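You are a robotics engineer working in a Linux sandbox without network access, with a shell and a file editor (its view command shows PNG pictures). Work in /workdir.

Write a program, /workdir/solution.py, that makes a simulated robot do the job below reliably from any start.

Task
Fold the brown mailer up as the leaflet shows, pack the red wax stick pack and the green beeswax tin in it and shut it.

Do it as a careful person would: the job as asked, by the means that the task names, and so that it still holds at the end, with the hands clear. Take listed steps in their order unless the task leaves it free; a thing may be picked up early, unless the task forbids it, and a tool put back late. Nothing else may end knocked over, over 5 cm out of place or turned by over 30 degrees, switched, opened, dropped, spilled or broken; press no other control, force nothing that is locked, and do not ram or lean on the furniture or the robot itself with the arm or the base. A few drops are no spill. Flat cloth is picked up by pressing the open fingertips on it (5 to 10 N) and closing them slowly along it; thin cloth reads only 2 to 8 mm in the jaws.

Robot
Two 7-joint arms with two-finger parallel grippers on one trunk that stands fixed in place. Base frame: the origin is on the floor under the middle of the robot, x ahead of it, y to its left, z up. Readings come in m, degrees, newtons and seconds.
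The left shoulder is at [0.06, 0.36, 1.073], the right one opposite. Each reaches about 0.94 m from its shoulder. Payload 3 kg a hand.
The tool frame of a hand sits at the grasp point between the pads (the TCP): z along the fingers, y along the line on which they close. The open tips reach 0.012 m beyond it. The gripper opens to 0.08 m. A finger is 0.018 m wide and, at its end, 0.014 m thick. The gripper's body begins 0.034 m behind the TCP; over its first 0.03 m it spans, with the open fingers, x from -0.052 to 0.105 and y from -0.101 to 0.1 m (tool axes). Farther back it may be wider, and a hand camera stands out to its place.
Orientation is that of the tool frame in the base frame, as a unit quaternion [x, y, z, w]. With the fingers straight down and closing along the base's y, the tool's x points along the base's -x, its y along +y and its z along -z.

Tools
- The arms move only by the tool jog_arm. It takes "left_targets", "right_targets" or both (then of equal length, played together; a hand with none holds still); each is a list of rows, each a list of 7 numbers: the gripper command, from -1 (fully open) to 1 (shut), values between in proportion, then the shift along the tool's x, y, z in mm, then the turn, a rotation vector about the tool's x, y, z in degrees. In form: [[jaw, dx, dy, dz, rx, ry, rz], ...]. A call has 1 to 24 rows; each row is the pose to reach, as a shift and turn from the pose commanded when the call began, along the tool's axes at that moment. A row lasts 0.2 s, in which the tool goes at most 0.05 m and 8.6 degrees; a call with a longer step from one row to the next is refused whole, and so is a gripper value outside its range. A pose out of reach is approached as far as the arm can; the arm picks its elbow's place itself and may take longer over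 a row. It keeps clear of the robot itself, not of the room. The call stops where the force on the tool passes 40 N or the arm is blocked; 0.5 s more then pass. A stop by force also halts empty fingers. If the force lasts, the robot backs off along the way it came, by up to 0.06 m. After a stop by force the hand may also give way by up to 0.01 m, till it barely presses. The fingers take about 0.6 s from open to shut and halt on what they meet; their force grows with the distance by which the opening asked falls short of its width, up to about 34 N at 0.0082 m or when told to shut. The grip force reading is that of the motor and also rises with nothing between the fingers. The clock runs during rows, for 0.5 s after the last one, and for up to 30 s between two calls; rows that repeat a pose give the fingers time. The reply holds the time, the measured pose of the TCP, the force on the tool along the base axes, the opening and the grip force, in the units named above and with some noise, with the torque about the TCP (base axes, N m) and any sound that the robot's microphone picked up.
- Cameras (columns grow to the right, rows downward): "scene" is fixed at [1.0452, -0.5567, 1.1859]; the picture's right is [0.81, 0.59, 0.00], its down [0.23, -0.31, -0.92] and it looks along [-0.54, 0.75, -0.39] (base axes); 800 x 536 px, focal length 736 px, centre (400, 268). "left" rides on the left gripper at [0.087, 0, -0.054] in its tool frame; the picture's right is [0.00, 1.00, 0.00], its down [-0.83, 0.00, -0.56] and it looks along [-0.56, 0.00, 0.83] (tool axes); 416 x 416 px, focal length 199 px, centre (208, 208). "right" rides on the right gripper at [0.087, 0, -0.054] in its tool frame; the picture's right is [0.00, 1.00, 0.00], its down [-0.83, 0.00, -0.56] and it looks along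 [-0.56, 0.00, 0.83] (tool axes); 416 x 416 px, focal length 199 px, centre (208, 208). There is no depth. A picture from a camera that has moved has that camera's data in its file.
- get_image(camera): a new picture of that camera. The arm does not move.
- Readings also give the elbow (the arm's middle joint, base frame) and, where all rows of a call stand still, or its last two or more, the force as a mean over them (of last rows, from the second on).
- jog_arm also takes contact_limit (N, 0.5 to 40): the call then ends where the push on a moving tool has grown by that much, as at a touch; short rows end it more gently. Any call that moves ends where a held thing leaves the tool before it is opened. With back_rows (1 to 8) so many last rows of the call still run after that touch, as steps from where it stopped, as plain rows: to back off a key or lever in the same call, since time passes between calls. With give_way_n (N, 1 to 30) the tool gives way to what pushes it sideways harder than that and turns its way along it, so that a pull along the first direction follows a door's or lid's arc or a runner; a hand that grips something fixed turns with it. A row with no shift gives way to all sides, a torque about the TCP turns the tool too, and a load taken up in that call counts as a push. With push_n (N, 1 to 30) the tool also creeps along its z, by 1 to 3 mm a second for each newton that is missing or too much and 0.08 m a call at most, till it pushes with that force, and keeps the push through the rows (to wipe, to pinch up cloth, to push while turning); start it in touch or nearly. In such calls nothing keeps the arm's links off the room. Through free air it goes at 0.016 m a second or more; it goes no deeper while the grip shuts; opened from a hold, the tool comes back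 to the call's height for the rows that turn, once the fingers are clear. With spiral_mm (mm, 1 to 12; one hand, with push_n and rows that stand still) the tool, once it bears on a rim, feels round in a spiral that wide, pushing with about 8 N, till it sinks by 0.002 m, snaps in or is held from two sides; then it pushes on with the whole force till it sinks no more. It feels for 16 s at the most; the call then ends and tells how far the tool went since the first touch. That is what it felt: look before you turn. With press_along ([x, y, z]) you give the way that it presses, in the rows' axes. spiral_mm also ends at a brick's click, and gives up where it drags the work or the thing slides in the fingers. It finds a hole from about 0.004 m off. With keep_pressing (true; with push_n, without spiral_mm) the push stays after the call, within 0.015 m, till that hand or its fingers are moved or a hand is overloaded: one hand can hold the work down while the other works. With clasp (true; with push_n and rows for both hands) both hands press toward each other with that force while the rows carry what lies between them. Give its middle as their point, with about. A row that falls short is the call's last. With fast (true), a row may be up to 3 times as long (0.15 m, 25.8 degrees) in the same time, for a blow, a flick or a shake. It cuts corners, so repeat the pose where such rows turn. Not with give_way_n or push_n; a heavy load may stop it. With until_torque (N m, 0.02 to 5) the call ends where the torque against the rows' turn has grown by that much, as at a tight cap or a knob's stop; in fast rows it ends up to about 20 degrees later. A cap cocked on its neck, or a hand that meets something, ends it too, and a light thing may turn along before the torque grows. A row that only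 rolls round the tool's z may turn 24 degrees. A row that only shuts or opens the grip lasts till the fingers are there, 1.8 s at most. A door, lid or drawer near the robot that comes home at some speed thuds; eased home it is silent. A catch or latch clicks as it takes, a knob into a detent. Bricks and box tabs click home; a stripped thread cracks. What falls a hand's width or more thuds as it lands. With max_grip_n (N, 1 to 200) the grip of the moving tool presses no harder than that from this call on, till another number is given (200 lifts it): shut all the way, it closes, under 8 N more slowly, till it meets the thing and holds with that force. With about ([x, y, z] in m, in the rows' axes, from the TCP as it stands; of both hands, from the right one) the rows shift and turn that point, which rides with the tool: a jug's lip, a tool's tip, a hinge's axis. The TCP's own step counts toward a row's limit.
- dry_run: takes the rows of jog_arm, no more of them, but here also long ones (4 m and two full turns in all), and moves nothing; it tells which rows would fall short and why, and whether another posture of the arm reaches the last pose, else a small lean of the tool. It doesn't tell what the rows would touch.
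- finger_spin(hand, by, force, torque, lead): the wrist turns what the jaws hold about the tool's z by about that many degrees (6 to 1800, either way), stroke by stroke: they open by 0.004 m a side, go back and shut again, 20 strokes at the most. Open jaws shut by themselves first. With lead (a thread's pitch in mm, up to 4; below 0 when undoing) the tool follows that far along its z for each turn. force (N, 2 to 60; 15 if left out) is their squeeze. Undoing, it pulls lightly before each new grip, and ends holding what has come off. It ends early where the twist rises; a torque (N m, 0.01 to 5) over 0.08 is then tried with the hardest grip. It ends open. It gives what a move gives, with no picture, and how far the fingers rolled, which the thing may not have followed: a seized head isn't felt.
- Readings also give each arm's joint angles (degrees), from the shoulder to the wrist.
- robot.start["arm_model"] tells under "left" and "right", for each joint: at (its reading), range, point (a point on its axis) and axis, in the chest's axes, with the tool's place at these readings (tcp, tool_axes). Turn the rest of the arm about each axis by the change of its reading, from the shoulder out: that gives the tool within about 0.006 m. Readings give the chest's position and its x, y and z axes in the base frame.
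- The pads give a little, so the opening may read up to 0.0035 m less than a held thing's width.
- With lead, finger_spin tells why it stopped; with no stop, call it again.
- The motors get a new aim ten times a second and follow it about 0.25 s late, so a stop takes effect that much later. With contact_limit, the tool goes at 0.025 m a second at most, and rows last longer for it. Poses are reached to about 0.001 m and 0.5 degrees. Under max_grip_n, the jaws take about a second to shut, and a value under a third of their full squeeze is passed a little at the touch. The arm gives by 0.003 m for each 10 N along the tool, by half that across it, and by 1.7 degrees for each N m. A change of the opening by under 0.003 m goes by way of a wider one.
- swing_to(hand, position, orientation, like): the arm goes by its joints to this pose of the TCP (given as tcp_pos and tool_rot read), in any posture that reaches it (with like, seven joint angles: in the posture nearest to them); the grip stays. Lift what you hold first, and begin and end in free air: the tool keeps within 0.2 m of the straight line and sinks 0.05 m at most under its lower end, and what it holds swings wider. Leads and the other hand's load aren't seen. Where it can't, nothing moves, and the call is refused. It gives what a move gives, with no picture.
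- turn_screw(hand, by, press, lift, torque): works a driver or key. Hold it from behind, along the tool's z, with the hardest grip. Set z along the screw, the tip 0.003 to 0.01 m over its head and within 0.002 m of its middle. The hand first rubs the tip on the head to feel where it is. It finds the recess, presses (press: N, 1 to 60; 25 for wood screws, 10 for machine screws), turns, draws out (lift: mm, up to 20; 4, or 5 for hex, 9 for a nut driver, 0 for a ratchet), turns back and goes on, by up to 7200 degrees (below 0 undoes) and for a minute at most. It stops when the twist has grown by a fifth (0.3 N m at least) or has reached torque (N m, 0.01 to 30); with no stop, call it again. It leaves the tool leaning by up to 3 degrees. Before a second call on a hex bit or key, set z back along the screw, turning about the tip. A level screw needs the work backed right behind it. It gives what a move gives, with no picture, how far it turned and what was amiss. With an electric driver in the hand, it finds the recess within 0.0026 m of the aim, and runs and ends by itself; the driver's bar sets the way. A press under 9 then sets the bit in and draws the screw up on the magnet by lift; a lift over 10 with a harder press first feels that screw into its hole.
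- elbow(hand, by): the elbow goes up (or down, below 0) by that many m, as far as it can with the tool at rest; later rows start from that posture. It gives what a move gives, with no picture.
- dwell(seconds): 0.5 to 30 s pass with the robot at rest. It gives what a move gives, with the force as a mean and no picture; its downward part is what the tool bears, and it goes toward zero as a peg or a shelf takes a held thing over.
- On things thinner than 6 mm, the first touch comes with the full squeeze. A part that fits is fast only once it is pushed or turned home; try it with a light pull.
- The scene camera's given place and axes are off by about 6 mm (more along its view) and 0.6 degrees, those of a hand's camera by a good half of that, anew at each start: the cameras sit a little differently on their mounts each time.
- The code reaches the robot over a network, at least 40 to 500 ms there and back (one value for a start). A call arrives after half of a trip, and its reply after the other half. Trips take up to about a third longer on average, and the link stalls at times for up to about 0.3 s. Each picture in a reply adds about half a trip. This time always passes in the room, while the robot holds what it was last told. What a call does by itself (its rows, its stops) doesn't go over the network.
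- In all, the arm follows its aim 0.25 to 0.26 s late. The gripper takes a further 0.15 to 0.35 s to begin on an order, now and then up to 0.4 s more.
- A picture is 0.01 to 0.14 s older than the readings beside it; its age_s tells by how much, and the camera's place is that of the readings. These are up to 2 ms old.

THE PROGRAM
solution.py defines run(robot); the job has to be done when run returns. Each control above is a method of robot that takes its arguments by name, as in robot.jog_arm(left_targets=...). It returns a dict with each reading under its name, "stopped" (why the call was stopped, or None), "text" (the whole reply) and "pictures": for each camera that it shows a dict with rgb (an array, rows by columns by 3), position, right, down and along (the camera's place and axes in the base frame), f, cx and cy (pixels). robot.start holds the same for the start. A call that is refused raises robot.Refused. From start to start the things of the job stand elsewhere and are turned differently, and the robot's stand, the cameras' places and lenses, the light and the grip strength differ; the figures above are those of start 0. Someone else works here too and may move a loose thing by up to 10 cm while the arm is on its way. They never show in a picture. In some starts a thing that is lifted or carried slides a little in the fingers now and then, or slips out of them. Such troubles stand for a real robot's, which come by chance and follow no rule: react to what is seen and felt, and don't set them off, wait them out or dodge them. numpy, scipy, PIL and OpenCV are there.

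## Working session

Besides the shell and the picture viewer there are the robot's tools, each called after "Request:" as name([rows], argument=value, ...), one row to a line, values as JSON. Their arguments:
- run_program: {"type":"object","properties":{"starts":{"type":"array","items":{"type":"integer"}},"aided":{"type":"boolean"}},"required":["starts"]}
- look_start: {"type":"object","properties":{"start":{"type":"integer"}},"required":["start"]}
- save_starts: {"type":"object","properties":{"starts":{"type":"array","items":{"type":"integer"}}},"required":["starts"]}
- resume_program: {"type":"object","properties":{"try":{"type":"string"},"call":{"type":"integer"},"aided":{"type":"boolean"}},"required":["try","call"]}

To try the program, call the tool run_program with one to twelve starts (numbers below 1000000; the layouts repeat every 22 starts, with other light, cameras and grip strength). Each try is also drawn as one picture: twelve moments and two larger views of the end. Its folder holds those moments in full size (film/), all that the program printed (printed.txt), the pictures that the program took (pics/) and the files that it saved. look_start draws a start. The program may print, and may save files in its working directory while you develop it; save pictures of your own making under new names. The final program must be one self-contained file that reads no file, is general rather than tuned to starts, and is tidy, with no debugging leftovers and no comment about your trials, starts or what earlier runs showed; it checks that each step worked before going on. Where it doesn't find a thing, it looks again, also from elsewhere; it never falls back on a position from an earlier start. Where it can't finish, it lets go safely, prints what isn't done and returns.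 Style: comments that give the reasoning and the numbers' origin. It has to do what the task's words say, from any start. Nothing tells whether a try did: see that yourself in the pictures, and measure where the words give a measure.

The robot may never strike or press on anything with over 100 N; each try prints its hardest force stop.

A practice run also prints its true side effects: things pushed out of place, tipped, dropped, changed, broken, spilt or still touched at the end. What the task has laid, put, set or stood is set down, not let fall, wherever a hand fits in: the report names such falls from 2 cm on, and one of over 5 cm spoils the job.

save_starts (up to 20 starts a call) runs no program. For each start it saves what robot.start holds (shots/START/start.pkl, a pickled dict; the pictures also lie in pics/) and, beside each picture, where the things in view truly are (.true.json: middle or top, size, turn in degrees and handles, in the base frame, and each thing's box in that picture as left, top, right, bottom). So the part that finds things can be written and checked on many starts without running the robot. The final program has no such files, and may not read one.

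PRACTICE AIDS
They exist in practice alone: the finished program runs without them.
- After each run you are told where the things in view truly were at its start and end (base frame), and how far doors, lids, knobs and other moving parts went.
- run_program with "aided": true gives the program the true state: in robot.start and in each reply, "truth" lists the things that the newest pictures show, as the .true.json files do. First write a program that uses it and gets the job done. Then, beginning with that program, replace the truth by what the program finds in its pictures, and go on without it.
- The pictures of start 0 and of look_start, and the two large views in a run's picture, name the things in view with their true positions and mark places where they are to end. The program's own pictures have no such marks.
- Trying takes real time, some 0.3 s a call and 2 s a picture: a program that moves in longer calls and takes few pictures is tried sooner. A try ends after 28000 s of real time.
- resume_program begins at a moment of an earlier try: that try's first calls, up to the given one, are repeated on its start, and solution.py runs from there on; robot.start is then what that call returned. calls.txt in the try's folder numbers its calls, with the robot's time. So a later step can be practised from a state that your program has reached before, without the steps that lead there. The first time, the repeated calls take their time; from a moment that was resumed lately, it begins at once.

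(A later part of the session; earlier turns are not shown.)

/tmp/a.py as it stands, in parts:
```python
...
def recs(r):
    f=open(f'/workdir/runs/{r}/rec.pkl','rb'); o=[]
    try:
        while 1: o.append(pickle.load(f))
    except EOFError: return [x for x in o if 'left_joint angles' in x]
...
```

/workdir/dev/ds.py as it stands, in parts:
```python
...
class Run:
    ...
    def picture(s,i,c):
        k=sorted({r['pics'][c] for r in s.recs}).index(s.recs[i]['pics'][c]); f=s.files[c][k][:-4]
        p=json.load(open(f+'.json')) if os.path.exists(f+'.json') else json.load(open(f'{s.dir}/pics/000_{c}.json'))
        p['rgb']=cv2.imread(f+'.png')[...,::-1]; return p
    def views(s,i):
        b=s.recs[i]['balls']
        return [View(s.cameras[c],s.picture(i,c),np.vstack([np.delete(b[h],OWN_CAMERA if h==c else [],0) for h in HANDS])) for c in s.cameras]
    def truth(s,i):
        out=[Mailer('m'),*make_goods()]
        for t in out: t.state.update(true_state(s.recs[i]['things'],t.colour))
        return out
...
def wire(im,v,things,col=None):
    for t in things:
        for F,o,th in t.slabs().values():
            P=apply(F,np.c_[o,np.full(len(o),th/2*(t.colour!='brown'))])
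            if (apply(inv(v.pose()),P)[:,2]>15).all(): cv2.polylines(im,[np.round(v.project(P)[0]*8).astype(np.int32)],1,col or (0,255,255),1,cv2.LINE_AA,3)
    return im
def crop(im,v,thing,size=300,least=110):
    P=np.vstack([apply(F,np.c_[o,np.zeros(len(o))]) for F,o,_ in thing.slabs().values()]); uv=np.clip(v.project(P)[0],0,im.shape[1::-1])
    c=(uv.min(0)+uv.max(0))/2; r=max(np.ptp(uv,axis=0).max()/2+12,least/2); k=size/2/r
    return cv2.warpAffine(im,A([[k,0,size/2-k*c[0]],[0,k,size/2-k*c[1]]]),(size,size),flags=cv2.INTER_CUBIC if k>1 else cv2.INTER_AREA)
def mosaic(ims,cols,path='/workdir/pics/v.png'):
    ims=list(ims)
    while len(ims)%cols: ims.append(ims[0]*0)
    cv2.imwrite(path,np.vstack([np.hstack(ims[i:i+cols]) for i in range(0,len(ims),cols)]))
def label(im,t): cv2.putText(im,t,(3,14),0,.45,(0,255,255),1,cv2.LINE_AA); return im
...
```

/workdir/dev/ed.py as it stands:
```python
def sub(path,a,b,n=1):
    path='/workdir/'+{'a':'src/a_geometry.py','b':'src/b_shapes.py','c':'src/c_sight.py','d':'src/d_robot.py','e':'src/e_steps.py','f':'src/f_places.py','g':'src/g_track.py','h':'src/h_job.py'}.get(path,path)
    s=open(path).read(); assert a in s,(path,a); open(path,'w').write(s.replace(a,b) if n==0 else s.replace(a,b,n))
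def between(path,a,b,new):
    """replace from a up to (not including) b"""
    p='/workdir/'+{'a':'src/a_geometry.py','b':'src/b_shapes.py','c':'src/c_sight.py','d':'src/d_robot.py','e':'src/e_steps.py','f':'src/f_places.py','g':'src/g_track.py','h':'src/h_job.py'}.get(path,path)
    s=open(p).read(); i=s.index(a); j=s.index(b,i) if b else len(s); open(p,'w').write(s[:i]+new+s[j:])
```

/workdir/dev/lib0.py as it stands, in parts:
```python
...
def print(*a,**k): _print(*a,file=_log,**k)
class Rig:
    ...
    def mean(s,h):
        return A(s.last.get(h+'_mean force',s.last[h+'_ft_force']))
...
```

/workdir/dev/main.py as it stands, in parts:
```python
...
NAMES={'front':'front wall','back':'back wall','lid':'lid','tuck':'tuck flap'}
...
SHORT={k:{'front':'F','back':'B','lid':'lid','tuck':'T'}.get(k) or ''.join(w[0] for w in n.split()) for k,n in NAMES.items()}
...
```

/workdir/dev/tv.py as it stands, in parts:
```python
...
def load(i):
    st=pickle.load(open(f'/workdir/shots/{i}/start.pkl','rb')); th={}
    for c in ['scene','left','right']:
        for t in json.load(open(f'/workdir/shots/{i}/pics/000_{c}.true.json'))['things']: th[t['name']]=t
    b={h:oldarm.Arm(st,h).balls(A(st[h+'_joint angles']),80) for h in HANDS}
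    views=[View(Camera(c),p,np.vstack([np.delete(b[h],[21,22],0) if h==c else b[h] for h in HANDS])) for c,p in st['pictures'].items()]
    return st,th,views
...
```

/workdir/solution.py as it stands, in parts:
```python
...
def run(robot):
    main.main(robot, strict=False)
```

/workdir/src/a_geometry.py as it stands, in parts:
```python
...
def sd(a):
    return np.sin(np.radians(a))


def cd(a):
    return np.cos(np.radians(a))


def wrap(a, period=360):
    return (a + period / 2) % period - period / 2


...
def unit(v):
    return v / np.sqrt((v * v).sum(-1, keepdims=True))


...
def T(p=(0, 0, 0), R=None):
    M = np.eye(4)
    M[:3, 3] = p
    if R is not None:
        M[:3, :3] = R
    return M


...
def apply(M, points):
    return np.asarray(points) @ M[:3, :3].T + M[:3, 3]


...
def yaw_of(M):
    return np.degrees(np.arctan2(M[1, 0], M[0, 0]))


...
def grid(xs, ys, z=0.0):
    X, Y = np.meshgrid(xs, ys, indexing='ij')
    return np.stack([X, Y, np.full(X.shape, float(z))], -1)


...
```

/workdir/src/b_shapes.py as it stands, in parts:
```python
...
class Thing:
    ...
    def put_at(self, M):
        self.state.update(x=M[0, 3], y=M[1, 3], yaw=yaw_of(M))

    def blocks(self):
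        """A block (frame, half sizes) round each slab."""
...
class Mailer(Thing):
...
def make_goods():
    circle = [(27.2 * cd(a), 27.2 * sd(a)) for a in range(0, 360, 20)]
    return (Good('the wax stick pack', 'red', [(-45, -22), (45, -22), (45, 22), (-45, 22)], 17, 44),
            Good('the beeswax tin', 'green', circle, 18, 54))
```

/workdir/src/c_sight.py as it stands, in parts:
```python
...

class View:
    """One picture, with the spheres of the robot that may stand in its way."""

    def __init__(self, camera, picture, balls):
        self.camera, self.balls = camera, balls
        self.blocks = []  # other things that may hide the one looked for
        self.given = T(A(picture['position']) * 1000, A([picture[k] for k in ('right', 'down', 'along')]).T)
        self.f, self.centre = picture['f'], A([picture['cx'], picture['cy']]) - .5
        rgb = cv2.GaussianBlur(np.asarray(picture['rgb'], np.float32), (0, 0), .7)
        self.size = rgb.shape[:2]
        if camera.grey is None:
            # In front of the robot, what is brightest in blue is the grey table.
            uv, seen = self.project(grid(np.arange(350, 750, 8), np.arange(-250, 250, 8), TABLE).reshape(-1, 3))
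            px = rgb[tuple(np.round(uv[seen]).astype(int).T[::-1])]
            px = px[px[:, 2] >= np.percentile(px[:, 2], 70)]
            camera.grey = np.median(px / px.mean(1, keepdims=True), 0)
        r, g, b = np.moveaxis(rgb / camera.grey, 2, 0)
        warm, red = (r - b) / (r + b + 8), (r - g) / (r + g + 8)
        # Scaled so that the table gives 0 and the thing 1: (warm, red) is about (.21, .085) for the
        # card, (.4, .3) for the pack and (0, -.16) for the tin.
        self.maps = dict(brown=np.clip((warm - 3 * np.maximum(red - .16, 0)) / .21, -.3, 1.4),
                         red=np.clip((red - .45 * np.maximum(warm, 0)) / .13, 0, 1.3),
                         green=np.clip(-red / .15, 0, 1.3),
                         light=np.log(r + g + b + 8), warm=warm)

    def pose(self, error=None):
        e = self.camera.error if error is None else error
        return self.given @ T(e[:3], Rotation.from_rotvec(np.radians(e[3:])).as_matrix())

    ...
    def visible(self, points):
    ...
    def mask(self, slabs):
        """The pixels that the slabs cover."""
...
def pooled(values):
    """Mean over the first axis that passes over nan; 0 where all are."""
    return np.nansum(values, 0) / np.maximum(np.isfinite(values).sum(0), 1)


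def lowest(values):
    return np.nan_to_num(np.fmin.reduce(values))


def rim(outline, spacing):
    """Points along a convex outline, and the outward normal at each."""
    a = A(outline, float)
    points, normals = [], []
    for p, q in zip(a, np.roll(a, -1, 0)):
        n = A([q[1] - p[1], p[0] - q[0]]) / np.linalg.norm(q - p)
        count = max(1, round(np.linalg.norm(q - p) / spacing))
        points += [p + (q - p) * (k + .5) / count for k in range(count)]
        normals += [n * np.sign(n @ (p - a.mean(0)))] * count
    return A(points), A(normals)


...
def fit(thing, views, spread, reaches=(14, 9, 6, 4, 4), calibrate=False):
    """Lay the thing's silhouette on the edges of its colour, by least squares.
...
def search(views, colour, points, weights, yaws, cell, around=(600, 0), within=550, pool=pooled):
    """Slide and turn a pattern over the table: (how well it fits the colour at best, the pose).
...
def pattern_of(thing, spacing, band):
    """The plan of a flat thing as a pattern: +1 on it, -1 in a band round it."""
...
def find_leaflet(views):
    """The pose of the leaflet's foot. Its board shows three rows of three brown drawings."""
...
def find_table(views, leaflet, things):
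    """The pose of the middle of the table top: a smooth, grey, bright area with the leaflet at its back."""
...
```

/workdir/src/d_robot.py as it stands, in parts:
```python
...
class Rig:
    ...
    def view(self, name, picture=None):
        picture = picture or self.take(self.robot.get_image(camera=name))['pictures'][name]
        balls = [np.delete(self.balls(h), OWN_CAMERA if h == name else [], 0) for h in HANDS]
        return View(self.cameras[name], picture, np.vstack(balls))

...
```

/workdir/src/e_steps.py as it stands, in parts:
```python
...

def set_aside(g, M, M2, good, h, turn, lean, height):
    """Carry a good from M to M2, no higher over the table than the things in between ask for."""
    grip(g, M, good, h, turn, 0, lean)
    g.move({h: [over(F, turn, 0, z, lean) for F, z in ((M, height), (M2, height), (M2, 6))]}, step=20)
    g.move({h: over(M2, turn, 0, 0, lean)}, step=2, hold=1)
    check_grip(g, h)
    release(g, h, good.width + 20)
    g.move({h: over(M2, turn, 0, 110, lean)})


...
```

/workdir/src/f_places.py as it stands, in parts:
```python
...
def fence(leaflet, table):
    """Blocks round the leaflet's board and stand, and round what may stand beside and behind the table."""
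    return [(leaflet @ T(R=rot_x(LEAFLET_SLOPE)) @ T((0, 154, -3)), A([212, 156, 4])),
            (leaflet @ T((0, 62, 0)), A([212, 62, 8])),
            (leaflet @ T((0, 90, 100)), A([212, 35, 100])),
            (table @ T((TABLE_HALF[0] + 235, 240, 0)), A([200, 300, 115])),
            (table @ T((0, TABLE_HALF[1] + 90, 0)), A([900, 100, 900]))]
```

View /workdir/pics/v.png

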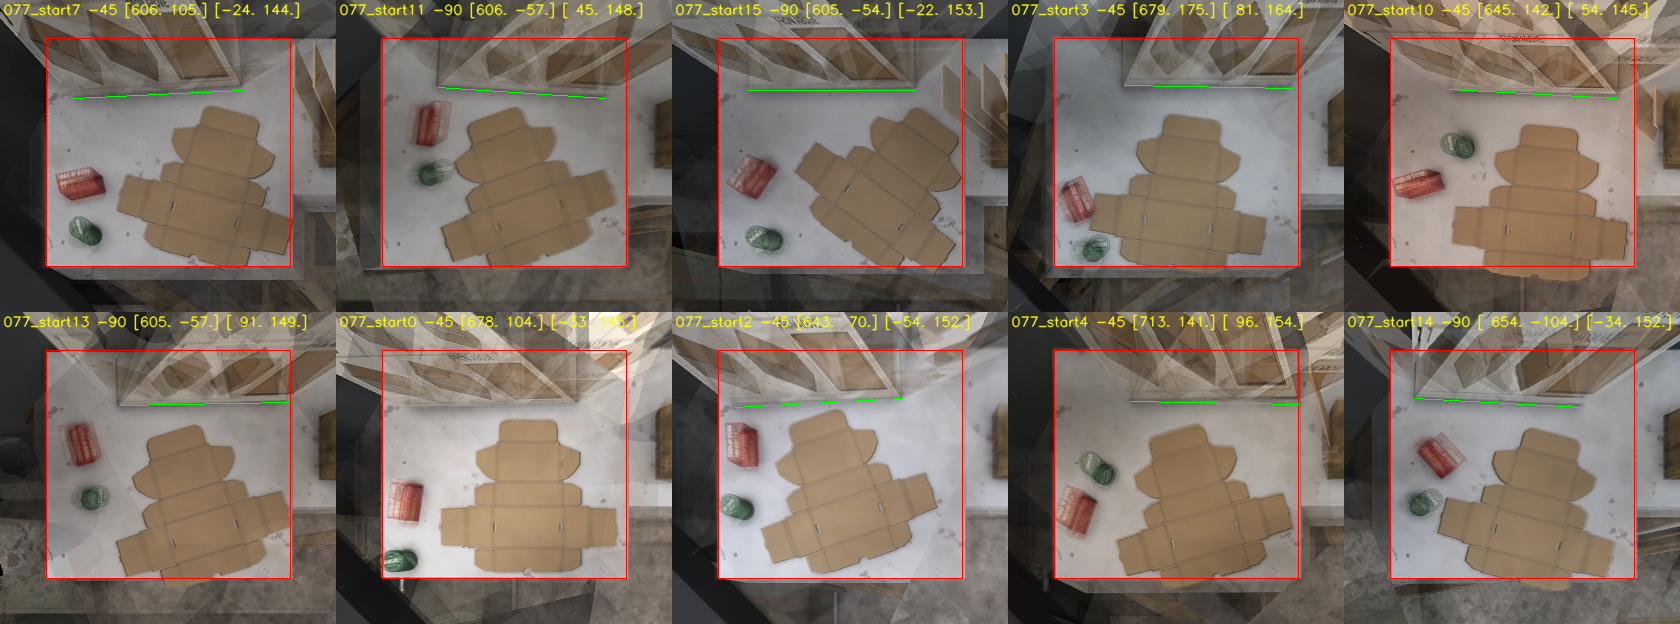

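```bash
cd /workdir/dev; cat > ../src/g_track.py <<'E'
from f_places import *  #DEV


# ---------------------------------------------------------------------------------------------
# Keeping track of the things
# ---------------------------------------------------------------------------------------------

def hide(g, views, thing):
    """Tell the views what may stand in front of a thing."""
    others = [b for t in (g.box, *g.goods) if t is not thing and t is not g.held and t['x'] for b in t.blocks()]
    for v in views:
        v.blocks = others + g.fixed[:1]


def evidence(g, view):
    """For each pixel, how much it speaks for (> 0) or against card being there, in square mm.

    Brown counts only in front of the table, since the room has brown furniture."""
    eye, (rows, columns) = view.pose(), view.size
    rays = grid(np.arange(1.5, columns, 4), np.arange(1.5, rows, 4), view.f).swapaxes(0, 1) - (*view.centre, 0)
    rays = unit(rays @ eye[:3, :3].T)
    ends = eye[:3, 3] + rays * np.minimum((eye[2, 3] - TABLE) / np.maximum(-rays[..., 2:], 1e-3), 900)
    on_top = (np.abs(apply(inv(g.table), ends)) < (*TABLE_HALF - 8, 1)).all(-1)
    distance = np.linalg.norm(g.box.pose[:3, 3] - eye[:3, 3])
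    free = view.visible(eye[:3, 3] + rays * np.minimum(np.linalg.norm(ends - eye[:3, 3], axis=-1, keepdims=True), distance + 200))[1]
    free, on_top = (cv2.resize(a.astype(np.float32), (columns, rows)) > .9 for a in (free, on_top))
    return np.clip(3 * (view.maps['brown'] - .5), -1, on_top) * free * (distance / view.f) ** 2


def best_angle(box, views, votes, key, likely):
    """Set a crease to the angle at which the silhouette agrees best; a degree off `likely` costs 4 square mm."""
    def slabs_at(a):
        box.state[key] = a
        return list(box.slabs().values())

    moving = [not np.allclose(a[0], b[0]) for a, b in zip(slabs_at(0), slabs_at(10))]
    votes = [vote * (1 - v.mask(s for s, m in zip(slabs_at(0), moving) if not m)) for v, vote in zip(views, votes)]

    def merit(a):
        slabs = list(itertools.compress(slabs_at(a), moving))
        return sum(vote[v.mask(slabs) > 0].sum() for v, vote in zip(views, votes)) - 4 * abs(a - likely)

    box.state[key] = max((a for a in likely + np.arange(-120, 121, 8) if -20 * (key[0] == 'ear') - 4 < a < 112), key=merit)


def agreement(box, views, votes):
    return sum(vote[v.mask(box.slabs().values()) > 0].sum() for v, vote in zip(views, votes))


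def fit_mailer(box, views, reaches=(16, 10, 6, 4, 3)):
    """Creases that were bent may shift by some degrees; the others hardly."""
    spread = dict(x=10, y=10, yaw=4) | {k: 6 if abs(box[k]) > 8 or k[0] == 'ear' else 1.5 for k in box.slabs() if k != 'base'}
    return fit(box, views, spread | ({'tilt': 5} if box['tilt'] > 8 else {}), reaches)


def seek_mailer(box, views):
    """Find the mailer, folded as it is, within 130 mm and 45 degrees of where it was: it is where all views show brown."""
    points = np.vstack([apply(inv(box.pose) @ F, np.c_[p, np.zeros(len(p))]) for F, outline, _ in box.slabs().values()
                        for p in [(rim(outline, 12)[0] - np.mean(outline, 0)) * .85 + np.mean(outline, 0)]])
    points[:, 2] = 2 + 20 * np.round(points[:, 2] / 20)
    box.put_at(search(views, 'brown', points, np.ones(len(points)), box['yaw'] + np.arange(-45, 46, 5), 6, box.pose[:2, 3], 130, lowest)[1])


def track_mailer(g, views, expect):
    """expect: the angles that the last step was to leave."""
    box, before = g.box, dict(g.box.state)
    box.state.update(expect)
    share, count = fit_mailer(box, views)
    if expect:
        votes = [evidence(g, v) for v in views]
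        for key, a in expect.items():
            best_angle(box, views, votes, key, a)
        share, count = fit_mailer(box, views, (8, 5, 3))
    g.quality = share, count  #DEV
    return True


def fit_good(good, views, reaches=(10, 7, 5, 3, 3)):
    return fit(good, views, dict(x=12, y=12, **({'yaw': 10} if good.colour == 'red' else {})), reaches)


def track_good(g, good, views, within):
    yaws = good['yaw'] + np.arange(-90, 90, 10) if good.colour == 'red' else [good['yaw']]
    score, M = search(views, good.colour, *pattern_of(good, 4, 12), yaws, 4, good.pose[:2, 3] if good['x'] else g.table[:2, 3], within)
    good.put_at(M)
    g.quality = score, *fit_good(good, views)  #DEV
    return True


def track(g, thing, views, expect={}, within=140):
    hide(g, views, thing)
    return track_mailer(g, views, expect) if thing is g.box else track_good(g, thing, views, within)


def locate_all(g, views):
    for v in views:
        v.blocks = []
    if g.table is None:
        g.box.put_at(search(views, 'brown', *pattern_of(g.box, 6, 24), range(-180, 180, 5), 6)[1])
    fit(g.box, views, dict(x=30, y=30, yaw=10), (30, 20, 14, 9, 6, 4, 4), calibrate=True)
    leaflet = find_leaflet(views)[1]
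    g.table = find_table(views, leaflet, [g.box])
    g.fixed = fence(leaflet, g.table)
    g.leaflet = leaflet  #DEV
    for good in g.goods:
        track(g, good, views, within=450)
E
cat > w2.py <<'E'
"""Chain of observations over a recorded run."""
from ds import *
import g_track as G
class Gs: pass
def err(t,tr,keys=()):
    D=inv(tr.pose)@t.pose
    if t.colour!='brown': return f"({D[0,3]:.1f},{D[1,3]:.1f},{wrap(yaw_of(D),180)*(t.colour=='red'):.0f})"
    return f"({D[0,3]:.1f},{D[1,3]:.1f},{yaw_of(D):.1f})"+''.join(f" {SHORT.get(k,k)}{t[k]:.0f}/{tr[k]:.0f}" for k in [*NAMES,'tilt'] if abs(t[k]-tr[k])>(3.5 if k in('front','back','tilt') else 12) or k in keys)
def setup(r):
    path=r.dir+'/w2.pkl'; g=Gs(); g.box,g.goods,g.held,g.table,g.fixed=Mailer('m'),make_goods(),None,None,[]; g.note=lambda *a:0
    if os.path.exists(path) and 'fresh' not in sys.argv: r.cameras,g.table,g.fixed,st=pickle.load(open(path,'rb')); [setattr(t,'state',s) for t,s in zip((g.box,*g.goods),st)]; return g
    vs=r.views(0); G.locate_all(g,vs); print(r.name,'first',*[err(t,tr) for t,tr in zip((g.box,*g.goods),r.truth(0))])
    vs+=r.views(1)+r.views(2); G.locate_all(g,vs); print(r.name,'survey',*[err(t,tr) for t,tr in zip((g.box,*g.goods),r.truth(2))],g.quality)
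    pickle.dump((r.cameras,g.table,g.fixed,[t.state for t in(g.box,*g.goods)]),open(path,'wb')); return g
def chain(name,what):
    r=Run(name); g=setup(r); things={t.colour:t for t in(g.box,*g.goods)}; out=[]
    for i in range(3,len(r.recs)):
        rec=r.recs[i]; t=things[rec['what']]; g.held=things.get(rec['held']); tr={x.colour:x for x in r.truth(i)}; was={x.colour:x for x in r.truth(i-1)}
        b=rec['belief'][t.colour]
        if t.colour!='brown' or np.hypot(b['x']-was[t.colour]['x'],b['y']-was[t.colour]['y'])>12: t.state.update({k:b[k] for k in('x','y','yaw')})
        for c in('red','green'):
            if c not in what: things[c].state.update({k:tr[c][k] for k in('x','y','yaw','z')})
        if 'brown' not in what: g.box.state=dict(tr['brown'].state)
        if t.colour not in what: continue
        ex=rec['expect'] or {}; ex={k:(a if a is not None else t[k]) for k,a in ex.items()}; t0=time.time()
        ok=G.track(g,t,r.views(i),ex)
        out.append(f"{i} {rec['step']}{'+' if rec['expect'] else ''} {t.colour[0]} {'' if ok else 'LOST '}q{','.join(f'{q:.2f}' if q<2 else f'{q:.0f}' for q in g.quality)} {err(t,tr[t.colour],ex)}")
        r.recs[i]['mine']=dict(t.state)
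    pickle.dump(r.recs,open(r.dir+'/mine.pkl','wb'))
    return out
if __name__=='__main__':
    for n in sys.argv[2:]:
        if n!='fresh': t=time.time(); print(*chain('077_start'+n if len(n)<3 else n,sys.argv[1]),f'{time.time()-t:.0f}s',sep='\n' if 'v' in sys.argv[1] else ' | ')
E
for s in "7 11 15 3 10" "13 0 2 4 14"; do python3 w2.py none $s fresh & done; wait; python3 w2.py v,brown 7
```

```text
077_start13 first (1.5,-2.7,0.0) (-3.2,0.9,0) (-4.9,3.4,0)
077_start13 survey (1.2,-0.7,0.1) (-1.7,-0.8,-0) (-1.5,0.3,0) (np.float64(0.6006057642068073), np.float64(0.43253968253968256), np.int64(109))
19s
077_start0 first (-0.1,-1.0,-0.3) (0.3,0.1,-0) (1.5,1.3,0)
077_start0 survey (0.2,0.2,-0.1) (0.7,-31.3,-0) (-1.9,0.2,0) (np.float64(0.5811791875559813), np.float64(0.3488372093023256), np.int64(75))
19s
077_start2 first (-2.1,-0.1,-0.1) (11.0,-15.9,23) (5.4,-24.5,-0)
077_start2 survey (-0.3,0.4,-0.0) (11.4,-15.9,24) (1.2,-0.0,-0) (np.float64(0.5041909673411376), np.float64(0.3611111111111111), np.int64(91))
17s
077_start4 first (2.5,-1.0,0.0) (18.9,-17.6,77) (-0.0,1.7,-0)
077_start4 survey (0.4,1.0,0.2) (0.3,-0.1,-0) (0.2,0.1,-0) (np.float64(0.5932585600834743), np.float64(0.49572649572649574), np.int64(116))
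23s
077_start14 first (-0.7,-1.0,0.1) (1.4,1.9,-0) (1.1,-2.2,-0)
077_start14 survey (0.8,-0.8,0.1) (-0.2,1.0,0) (1.4,-2.3,-0) (np.float64(0.5813681244090864), np.float64(0.5878378378378378), np.int64(174))
27s
077_start7 first (-1.4,-1.1,0.3) (12.7,-34.0,3) (-20.4,-14.0,-0)
077_start7 survey (-1.1,-0.2,0.1) (7.9,-13.6,34) (3.7,1.5,-0) (np.float64(0.5685993364662122), np.float64(0.4956140350877193), np.int64(113))
20s
077_start11 first (0.7,-0.4,-0.3) (10.2,15.8,-52) (2.8,1.1,0)
077_start11 survey (0.6,0.7,-0.4) (0.5,-0.9,-0) (-2.5,2.1,0) (np.float64(0.5488000371653563), np.float64(0.3701067615658363), np.int64(104))
17s
077_start15 first (0.4,-0.5,-0.1) (0.1,1.1,-1) (13.0,-25.6,0)
077_start15 survey (0.4,0.0,-0.1) (0.5,1.3,-0) (-2.9,3.7,0) (np.float64(0.5571246299014729), np.float64(0.5364806866952789), np.int64(125))
19s
077_start3 first (-2.0,2.7,-0.4) (-27.7,-0.0,-88) (3.1,-1.0,0)
077_start3 survey (-0.0,1.9,-0.5) (1.6,-0.9,0) (-2.3,-2.1,0) (np.float64(0.5213725096101214), np.float64(0.4475806451612903), np.int64(111))
27s
077_start10 first (1.4,-0.7,-0.4) (1.3,-1.4,-1) (-1.5,1.9,-0)
077_start10 survey (-0.0,0.3,-0.4) (21.6,-13.3,8) (0.4,-0.8,-0) (np.float64(0.6316910275987758), np.float64(0.4942084942084942), np.int64(128))
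26s
3 start_front b q0.92,435 (-1.3,0.2,0.1)
4 start_front+ b q0.90,478 (-1.5,-0.1,0.1) F72/69
9 drag_by_front b q0.95,484 (-0.5,-0.6,0.1)
10 drag_by_front b q0.94,474 (-0.7,0.1,0.0)
11 start_back b q0.86,353 (-1.6,0.3,0.1)
12 start_back+ b q0.90,414 (-2.2,1.5,-0.2) B0/-1 tilt38/38
13 raise_back b q0.87,486 (-2.0,0.5,-0.3)
14 raise_back+ b q0.75,238 (-1.3,-0.3,-0.3) B71/69 tilt0/0
15 crease_back b q0.85,377 (-1.8,-0.6,-0.2)
16 crease_back+ b q0.81,356 (-1.9,-0.5,-0.1) B88/88
17 drag_by_front b q0.90,339 (-1.1,-0.1,0.0)
18 drag_by_front b q0.89,353 (-0.9,-0.4,0.0)
19 crease_front b q0.91,445 (-1.9,0.3,-0.1)
20 crease_front+ b q0.78,383 (-1.8,-0.2,0.2) F79/90 lfe-2/-18 rfe-4/-18
21 fold_ear b q0.75,372 (-1.7,-0.7,0.1) F82/90 lfe-3/-18 rfe-3/-18
22 fold_ear+ b q0.67,225 (-1.0,0.3,-0.6) F81/90 B79/78 lfe-4/-18 rfe-3/-18 rbe90/89
23 fold_ear b q0.78,338 (-0.8,0.7,-0.5) F83/90 rfe-3/-18
24 fold_ear+ b q0.83,293 (-0.8,0.4,-0.5) F82/81 rfe90/92
25 fold_ear b q0.85,410 (-0.8,-0.0,-0.5)
26 fold_ear+ b q0.90,308 (-1.8,0.2,0.1) B79/78 lbe106/88
27 fold_ear b q0.90,389 (-1.1,0.3,0.1) lbe106/88
28 fold_ear+ b q0.89,354 (-1.4,0.6,-0.1) F81/79 lfe98/92 lbe105/88
29 square_walls b q0.85,424 (-1.7,0.8,-0.1) lbe105/88
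30 square_walls+ b q0.80,358 (-1.9,-0.1,-0.1) F86/85 B88/89 lbe105/88
31 roll_side b q0.90,315 (-1.9,0.0,-0.1) lbe105/88
32 roll_side+ b q0.82,287 (-4.8,0.7,-0.2) lbe105/89 low95/90 lwt90/89 liw90/90
33 roll_side b q0.90,287 (-1.9,0.4,0.0) lbe105/89
34 roll_side+ b q0.96,298 (-0.7,-0.4,-0.1) lbe105/89 row89/90 rwt90/88 riw90/91
35 drag_by_side b q0.94,359 (-2.8,0.1,-0.1) lbe105/89
36 drag_by_side b q0.90,364 (-3.2,0.3,0.1) lbe105/89
39 lay_in b q0.89,351 (-3.1,0.2,-0.0) lbe105/89
43 lay_in b q0.93,371 (-3.1,0.0,-0.4) lbe105/89
45 fold_wing b q0.90,454 (-1.2,-0.4,0.0) lbe105/89
46 fold_wing+ b q0.95,392 (-0.0,0.8,-0.4) lbe105/90 rlw108/101
47 fold_wing b q0.93,479 (-0.4,0.3,-0.5) lbe105/89
48 fold_wing+ b q0.96,424 (-0.9,0.0,-0.1) lbe105/89 llw101/100
49 shut_lid b q0.92,304 (0.4,-0.4,-0.4) lbe105/89
50 shut_lid+ b q0.96,310 (-0.4,0.5,-0.4) lid90/92 T90/87 lbe105/89
51 shut_lid b q0.87,433 (-2.8,-0.1,-0.3) lbe105/89
40s
```

```bash
cd /workdir/dev; cat > w3.py <<'E'
from w2 import *
ims=[]
for n,i in [a.split(':') for a in sys.argv[2:]]:
    r=Run('077_start'+n); g=setup(r); i=int(i); t=r.truth(i)[1+(sys.argv[1]=='green')]; row=[]
    for v in r.views(i):
        im=np.ascontiguousarray(r.picture(i,v.camera.name)['rgb'][...,::-1]); m=np.repeat(np.clip(v.maps[t.colour]*190,0,255).astype(np.uint8)[...,None],3,2).copy()
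        ims+=[label(crop(im,v,t,135,70),f'{n}:{i}'),crop(wire(m,v,[t]),v,t,135,70)]
mosaic(ims,12)
E
python3 w3.py red 0:1 0:2 2:1 2:2 7:1 7:2 10:1 10:2 7:5 7:38; cp ../pics/v.png /tmp/a.png; python3 w3.py green 0:1 15:1 15:2 7:1 7:2 7:7 11:2 7:42; python3 -c "
import cv2,numpy as np; cv2.imwrite('/workdir/pics/v.png',np.vstack([cv2.imread('/tmp/a.png'),cv2.imread('/workdir/pics/v.png')]))"
```

```text
(no output)
```

View /workdir/pics/v.png

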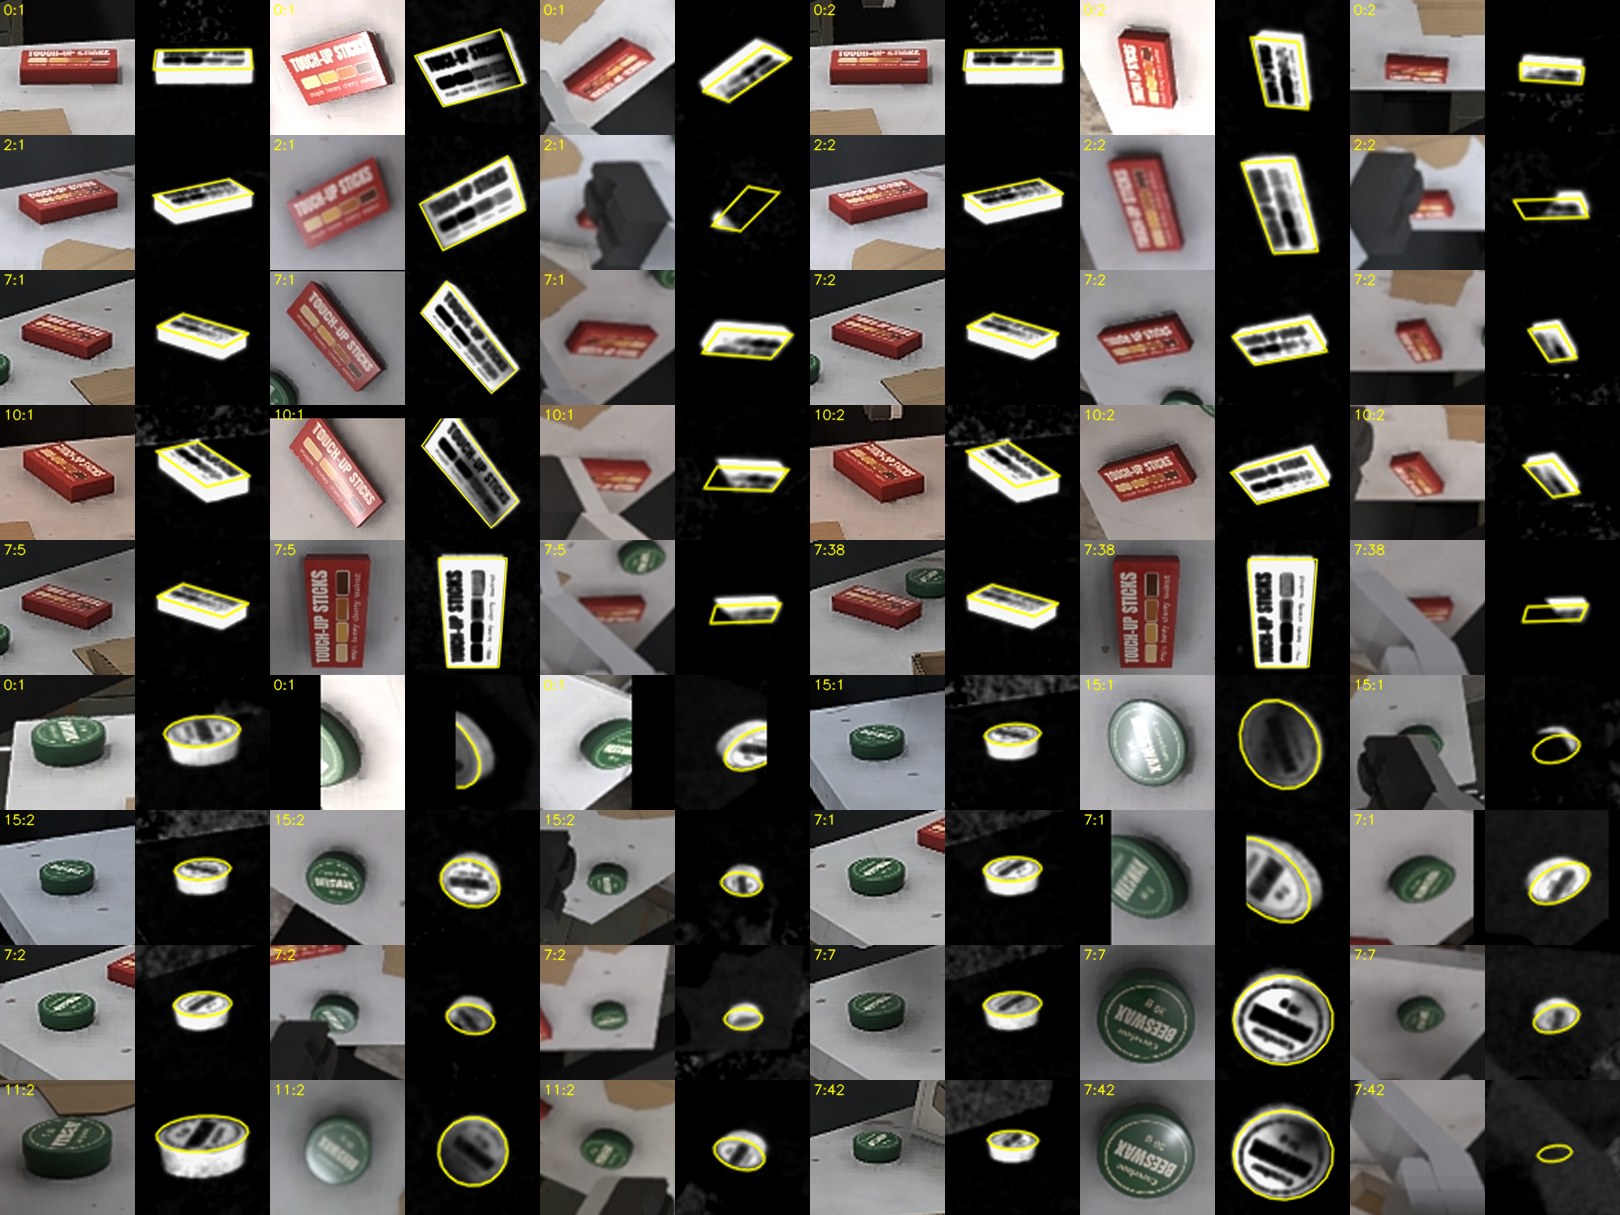

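```bash
cd /workdir/dev; python3 - <<'E'
from ed import *
between('c',"        warm, red = (r - b)","    def pose(self",'''        warm, red = (r - b) / (r + b + 8), (r - g) / (r + g + 8)
        # (warm, red) is about (.21, .085) for the card, (.4, .3) for the pack and (0, -.16) for the tin.
        # The maps give 0 for the table and 1 for the thing.
        brown = np.clip((warm - 3 * np.maximum(red - .16, 0)) / .21, -.3, 1.4)
        plain = (np.abs(warm) < .1) & (b > np.percentile(b, 60))
        red = (red - (np.median(red[plain]) if plain.any() else 0)) * (r + g) / (r + g + 25)  # dark pixels are noisy
        self.maps = dict(brown=brown, red=blobs(red - .45 * np.maximum(warm, 0), .06), green=blobs(-red, .05),
                         light=np.log(r + g + b + 8), warm=warm)

''')
sub('c','''class View:''','''def blobs(tint, faintest):
    """The filled outlines of tinted patches. Print makes holes in them, and glare pales them."""
    inside = tint > .5 * np.maximum(cv2.dilate(tint, np.ones((7, 7))), faintest)
    filled = np.zeros(tint.shape, np.uint8)
    for outline in cv2.findContours(inside.astype(np.uint8), cv2.RETR_EXTERNAL, cv2.CHAIN_APPROX_NONE)[0]:
        if len(outline) > 20 and tint[outline[:, 0, 1], outline[:, 0, 0]].max() > .6 * faintest:
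            cv2.fillConvexPoly(filled, cv2.convexHull(outline), 1)
    return cv2.GaussianBlur(filled.astype(np.float32), (0, 0), .7)


class View:''')
sub('c','''def rim(outline''','''def agreed(values):
    """High only where most views agree, yet not undone by a single one."""
    return (pooled(values) + lowest(values)) / 2


def rim(outline''')
sub('g',"g.table[:2, 3], within)","g.table[:2, 3], within, agreed)")
sub('g',"130, lowest)","130, agreed)")
E
python3 w3.py red 0:1 0:2 2:1 2:2 7:1 7:2 10:1 10:2 7:5 7:38; cp ../pics/v.png /tmp/a.png; python3 w3.py green 0:1 15:1 15:2 7:1 7:2 7:7 11:2 7:42; python3 -c "
import cv2,numpy as np; cv2.imwrite('/workdir/pics/v.png',cv2.resize(np.vstack([cv2.imread('/tmp/a.png'),cv2.imread('/workdir/pics/v.png')]),None,fx=.7,fy=.7,interpolation=cv2.INTER_AREA))"
sed -i "s/for t,tr in zip((g.box,\*g.goods),r.truth(2))\],g.quality)/for t,tr in zip((g.box,*g.goods),r.truth(2))])/" w2.py
for s in "7 11 15 3 10" "13 0 2 4 14"; do python3 w2.py red,green $s fresh >/tmp/o$(echo $s|cut -c1).txt & done; wait; cat /tmp/o7.txt /tmp/o1.txt | sed 's/set_aside/sa/g; s/077_start//'
```

```text
7 first (-1.4,-1.1,0.3) (14.2,-23.0,2) (4.5,3.6,-0)
7 survey (-1.1,-0.2,0.1) (-1.3,0.7,-1) (1.2,2.0,-0)
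5 sa r q0.75,0.92,160 (-1.7,0.7,-0) | 6 sa r q0.76,0.93,132 (-1.9,1.0,-0) | 7 sa g q0.93,0.57,62 (1.2,-0.5,-0) | 8 sa g q0.94,0.69,50 (-1.0,3.8,-0) | 37 drag_by_side r q0.53,0.31,33 (4.2,-6.3,29) | 38 pick_up r q0.75,0.93,150 (-2.2,1.2,-0) | 40 lay_in r q0.19,0.00,0.00 (-16.5,-347.6,83) | 41 lay_in g q0.38,0.12,2 (78.8,65.0,-0) | 42 pick_up g q0.36,0.70,37 (1.4,0.0,-0) | 44 lay_in g q0.36,0.00,0.00 (-352.8,-150.1,-0) | 20s
11 first (0.7,-0.4,-0.3) (-1.1,0.0,0) (2.3,0.6,0)
11 survey (0.6,0.7,-0.4) (0.4,-0.9,-0) (-1.7,2.0,0)
3 sa r q0.75,0.90,178 (1.4,-0.8,-0) | 4 sa r q0.70,0.80,150 (2.4,-0.8,-0) | 5 sa g q0.95,0.61,66 (1.4,0.8,0) | 6 sa g q0.83,0.38,41 (1.0,0.6,0) | 39 roll_side r q0.71,0.53,70 (1.4,-3.5,-3) | 40 pick_up r q0.69,0.78,118 (2.1,-0.8,0) | 42 lay_in r q0.18,0.00,0.00 (245.0,33.0,-38) | 43 lay_in g q0.96,0.53,19 (0.0,4.9,0) | 44 pick_up g q0.89,0.48,23 (0.7,0.5,0) | 46 lay_in g q0.27,0.00,0.00 (153.7,399.5,-0) | 20s
15 first (0.4,-0.5,-0.1) (0.1,1.3,-1) (-1.1,3.3,0)
15 survey (0.4,0.0,-0.1) (0.7,1.1,-1) (-0.1,3.4,0)
5 sa r q0.78,0.92,179 (1.0,0.0,-0) | 6 sa r q0.33,0.63,125 (-0.8,0.4,0) | 7 sa g q0.96,0.72,56 (0.9,1.8,0) | 8 sa g q0.90,0.60,58 (-0.2,2.1,0) | 9 sa g q0.94,0.60,56 (0.5,1.8,0) | 10 sa g q0.95,0.74,53 (0.6,0.6,0) | 42 drag_by_side r q0.31,0.58,76 (-0.9,1.6,1) | 43 pick_up r q0.34,0.64,84 (0.8,0.6,0) | 45 lay_in r q0.18,0.00,0.00 (274.0,-199.0,45) | 46 lay_in g q0.94,0.56,60 (1.6,-1.5,0) | 47 pick_up g q0.95,0.72,52 (0.8,0.5,0) | 49 lay_in g q0.59,0.07,2 (184.2,-231.9,0) | 24s
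3 first (-2.0,2.7,-0.4) (2.7,0.1,1) (3.4,-0.5,0)
3 survey (-0.0,1.9,-0.5) (1.5,-0.9,0) (-2.2,-0.9,0)
3 sa r q0.81,0.98,130 (0.9,-0.8,0) | 4 sa r q0.75,0.85,169 (1.2,-1.2,0) | 7 sa g q0.94,0.60,65 (0.8,0.2,0) | 8 sa g q0.79,0.39,42 (1.7,-0.1,0) | 35 roll_side r q0.71,1.00,132 (1.7,0.2,-0) | 36 pick_up r q0.78,0.98,130 (2.1,-1.3,-0) | 38 lay_in r q-0.01,0.00,0.00 (-182.8,-268.8,-27) | 39 lay_in g q0.58,0.25,18 (2.3,0.7,0) | 40 pick_up g q0.76,0.44,47 (-0.4,0.6,0) | 41 pick_up g q0.75,0.44,48 (-0.2,0.4,0) | 42 pick_up g q0.75,0.49,53 (-1.0,-0.2,0) | 43 pick_up g q0.76,0.42,45 (-1.0,0.2,0) | 25s
10 first (1.4,-0.7,-0.4) (1.2,-1.1,-1) (-1.7,1.6,-0)
10 survey (-0.0,0.3,-0.4) (0.5,0.4,-1) (0.4,-0.9,-0)
13 sa r q0.77,0.96,115 (0.5,1.0,-0) | 14 sa r q0.66,0.98,116 (1.6,1.0,0) | 15 sa g q0.96,0.64,46 (-0.9,0.7,-0) | 16 sa g q0.94,0.61,44 (-0.9,2.2,-0) | 17 sa r q0.74,0.95,125 (0.2,-0.2,-1) | 18 sa r q0.74,0.95,125 (0.1,-0.3,-1) | 19 sa r q0.74,0.98,128 (0.1,-0.3,-1) | 20 sa r q0.74,0.95,124 (-0.0,-0.1,-1) | 21 sa r q0.74,0.98,128 (0.1,-0.3,-1) | 24s
13 first (1.5,-2.7,0.0) (-3.4,0.9,1) (-6.3,0.1,0)
13 survey (1.2,-0.7,0.1) (-1.7,-0.6,-0) (-2.4,-0.1,0)
3 sa r q0.76,0.83,165 (-1.6,-1.5,-0) | 4 sa r q0.76,0.90,177 (-0.8,-1.8,0) | 5 sa g q0.98,0.69,75 (-0.1,0.3,0) | 6 sa g q0.93,0.57,47 (0.3,-0.8,0) | 35 roll_side r q0.71,0.99,128 (-0.9,0.9,0) | 36 pick_up r q0.80,0.87,114 (-3.6,-1.5,0) | 37 pick_up r q0.80,0.89,117 (-0.8,-1.7,1) | 38 pick_up r q0.80,0.90,118 (-0.4,-1.7,0) | 39 pick_up r q0.81,0.89,117 (-0.4,-1.8,1) | 19s
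0 first (-0.1,-1.0,-0.3) (0.2,0.0,-0) (5.2,0.7,0)
0 survey (0.2,0.2,-0.1) (0.9,1.0,-0) (4.2,-3.6,0)
5 sa r q0.76,0.93,133 (1.1,0.1,-0) | 6 sa r q0.79,0.95,126 (-0.1,0.4,-0) | 7 sa g q0.90,0.53,57 (-0.7,-0.0,0) | 8 sa g q0.96,0.59,53 (-0.7,0.7,0) | 18s
2 first (-2.1,-0.1,-0.1) (1.1,-0.1,-0) (6.1,-19.7,-0)
2 survey (-0.3,0.4,-0.0) (1.7,1.1,-1) (-1.4,1.5,-0)
5 sa g q0.92,0.64,61 (0.4,1.0,-0) | 6 sa g q0.96,0.71,51 (0.2,1.5,-0) | 34 sa g q0.97,0.61,31 (0.1,1.2,-0) | 35 sa g q1.06,0.64,23 (0.4,1.0,-0) | 37 sa g q1.07,0.64,23 (1.0,0.9,-0) | 38 sa g q1.08,0.64,23 (0.7,1.3,-0) | 20s
4 first (2.5,-1.0,0.0) (1.5,-3.2,-1) (-1.3,2.7,-0)
4 survey (0.4,1.0,0.2) (-0.6,-0.2,-0) (0.8,-0.1,-0)
5 sa r q0.77,0.86,126 (0.1,1.0,-0) | 6 sa r q0.73,0.87,106 (0.5,0.7,-0) | 7 sa g q0.93,0.58,42 (-0.3,-0.3,-0) | 8 sa g q0.90,0.50,47 (1.7,-1.2,-0) | 21s
14 first (-0.7,-1.0,0.1) (1.3,2.1,-0) (0.8,-2.2,-0)
14 survey (0.8,-0.8,0.1) (-0.2,1.2,0) (1.5,-1.2,-0)
5 sa r q0.77,0.98,161 (-0.1,-0.6,-0) | 6 sa r q0.71,0.95,189 (-0.2,-1.7,0) | 7 sa g q0.96,0.76,82 (-0.6,1.0,-0) | 8 sa g q0.93,0.74,53 (-1.0,1.1,-0) | 37 sa g q1.05,0.61,22 (-1.1,0.7,-0) | 38 sa g q1.05,0.61,22 (-1.2,0.7,-0) | 24s
```

View /workdir/pics/v.png

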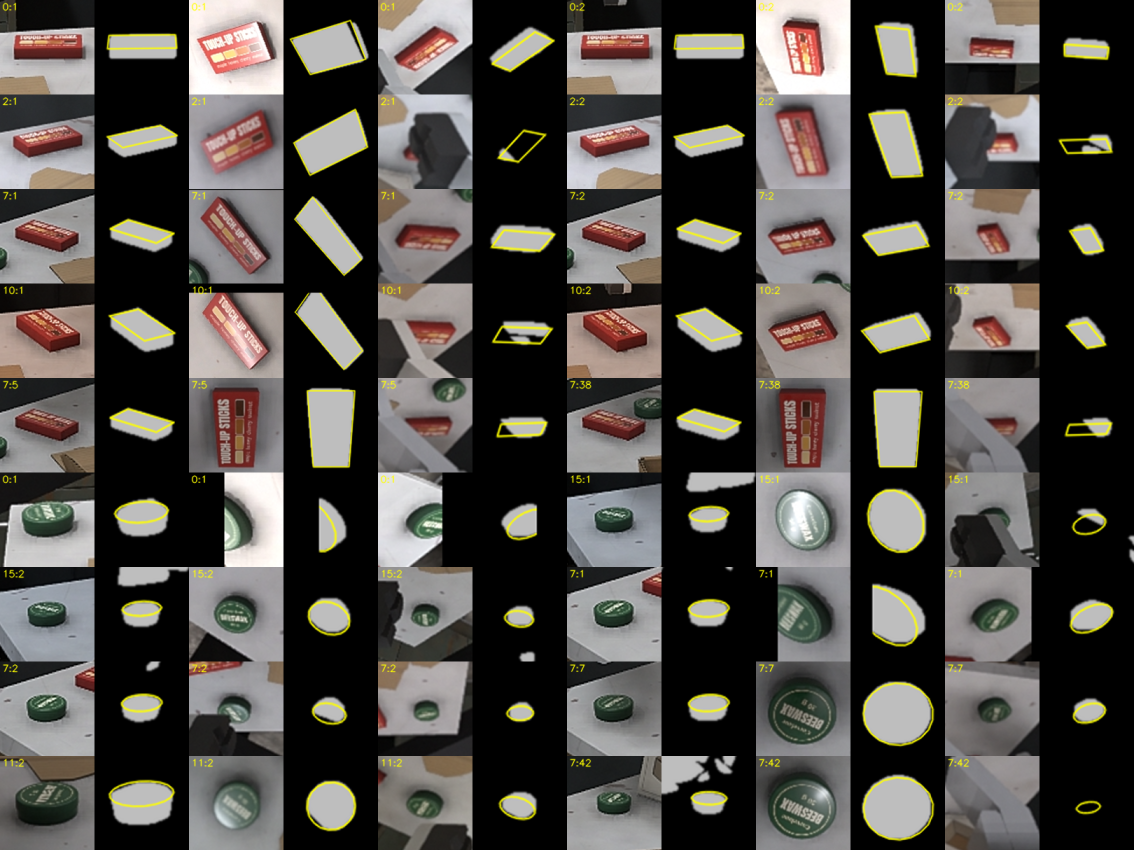

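```bash
cd /workdir/dev; python3 - <<'E'
from ed import *
between('c',"        warm, red = (r - b)","    def pose(self",'''        # (warm, red) is about (.21, .085) for the card, (.4, .3) for the pack and (0, -.16) for the tin.
        warm, red = (r - b) / (r + b + 8), (r - g) / (r + g + 8)
        green = (g - (r + b) / 2) / (r + g + 30)
        plain = (np.abs(warm) < .1) & (b > np.percentile(b, 60))
        # The colour maps give 0 for the table and 1 for the thing.
        self.maps = dict(brown=np.clip((warm - 3 * np.maximum(red - .16, 0)) / .21, -.3, 1.4),
                         red=blobs((red - .45 * np.maximum(warm, 0)) * (r + g) / (r + g + 25), .06),
                         green=blobs(green - (np.median(green[plain]) if plain.any() else 0), .05),
                         light=np.log(r + g + b + 8), warm=warm)

''')
E
cat > w4.py <<'E'
from w2 import *
class Tin(Good):
    def slabs(s):
        o=[(s['r']*cd(a),s['r']*sd(a)) for a in range(0,360,20)] if s.colour=='green' else [(a*s['r'],b*s['w']) for a,b in((-1,-1),(1,-1),(1,1),(-1,1))]
        return {'b':(s.pose@T((0,0,s['h']/2)),o,s['h'])}
for n in RUNS:
    r=Run(n); g=setup(r); o=[]
    for i,rec in enumerate(r.recs):
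        if rec['step']=='set_aside' and rec.get('what') in('red','green') and len(o)<4:
            tr=r.truth(i); k=1+(rec['what']=='green'); t=Tin('',rec['what'],0,0,0); t.state=dict(tr[k].state,r=27.2 if k==2 else 45,w=22,h=18); vs=r.views(i)
            q=fit(t,vs,dict(x=5,y=5,r=5,h=5,**(dict(w=5,yaw=3) if k==1 else {})),(6,4,3,3)); o.append(f"{rec['what'][0]} {q[0]:.2f} r{t['r']:.1f} w{t['w']:.1f} h{t['h']:.1f}")
    print(*o,sep=' | ')
print(r.recs[0]['things']['green beeswax tin'])
E
python3 w4.py
```

```text
r 0.88 r45.0 w22.0 h18.1 | r 0.84 r45.0 w22.0 h17.5 | g 0.58 r27.2 w22.0 h17.3 | g 0.71 r27.2 w22.0 h17.1
r 0.90 r45.0 w22.0 h17.5 | r 0.75 r45.0 w22.0 h16.8 | g 0.67 r27.2 w22.0 h17.2 | g 0.48 r27.2 w22.0 h17.6
r 0.95 r45.0 w22.0 h17.6 | r 0.66 r45.0 w22.0 h17.9 | g 0.77 r27.2 w22.0 h17.3 | g 0.64 r27.2 w22.0 h16.6
r 1.00 r45.0 w22.0 h16.5 | r 0.89 r45.0 w22.0 h17.8 | g 0.57 r27.2 w22.0 h17.7 | g 0.54 r27.2 w22.0 h17.7
r 0.83 r45.0 w22.0 h18.5 | r 0.98 r45.0 w22.0 h17.5 | g 0.66 r27.2 w22.0 h17.1 | g 0.75 r27.2 w22.0 h17.1
r 0.92 r45.0 w22.0 h17.2 | r 0.91 r45.0 w22.0 h16.3 | g 0.78 r27.2 w22.0 h16.8 | g 0.58 r27.2 w22.0 h17.4
r 0.94 r45.0 w22.0 h18.2 | r 0.97 r45.0 w22.0 h17.9 | g 0.48 r27.2 w22.0 h17.1 | g 0.62 r27.2 w22.0 h17.5
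g 0.55 r27.2 w22.0 h18.0 | g 0.69 r27.2 w22.0 h17.1 | g 0.44 r27.2 w22.0 h17.2 | g 0.33 r27.2 w22.0 h17.5
r 0.77 r45.0 w22.0 h18.3 | r 0.90 r45.0 w22.0 h19.5 | g 0.61 r27.2 w22.0 h17.3 | g 0.61 r27.2 w22.0 h17.2
r 0.99 r45.0 w22.0 h15.9 | r 0.91 r45.0 w22.0 h18.6 | g 0.79 r27.2 w22.0 h16.8 | g 0.69 r27.2 w22.0 h17.8
{'name': 'green beeswax tin', 'centre': [0.551, 0.126, 0.749], 'size': [0.054, 0.054, 0.018], 'yaw': -138.0, 'tilt': 0, 'foot_top_z': [0.74, 0.758], 't': 0.0}
```

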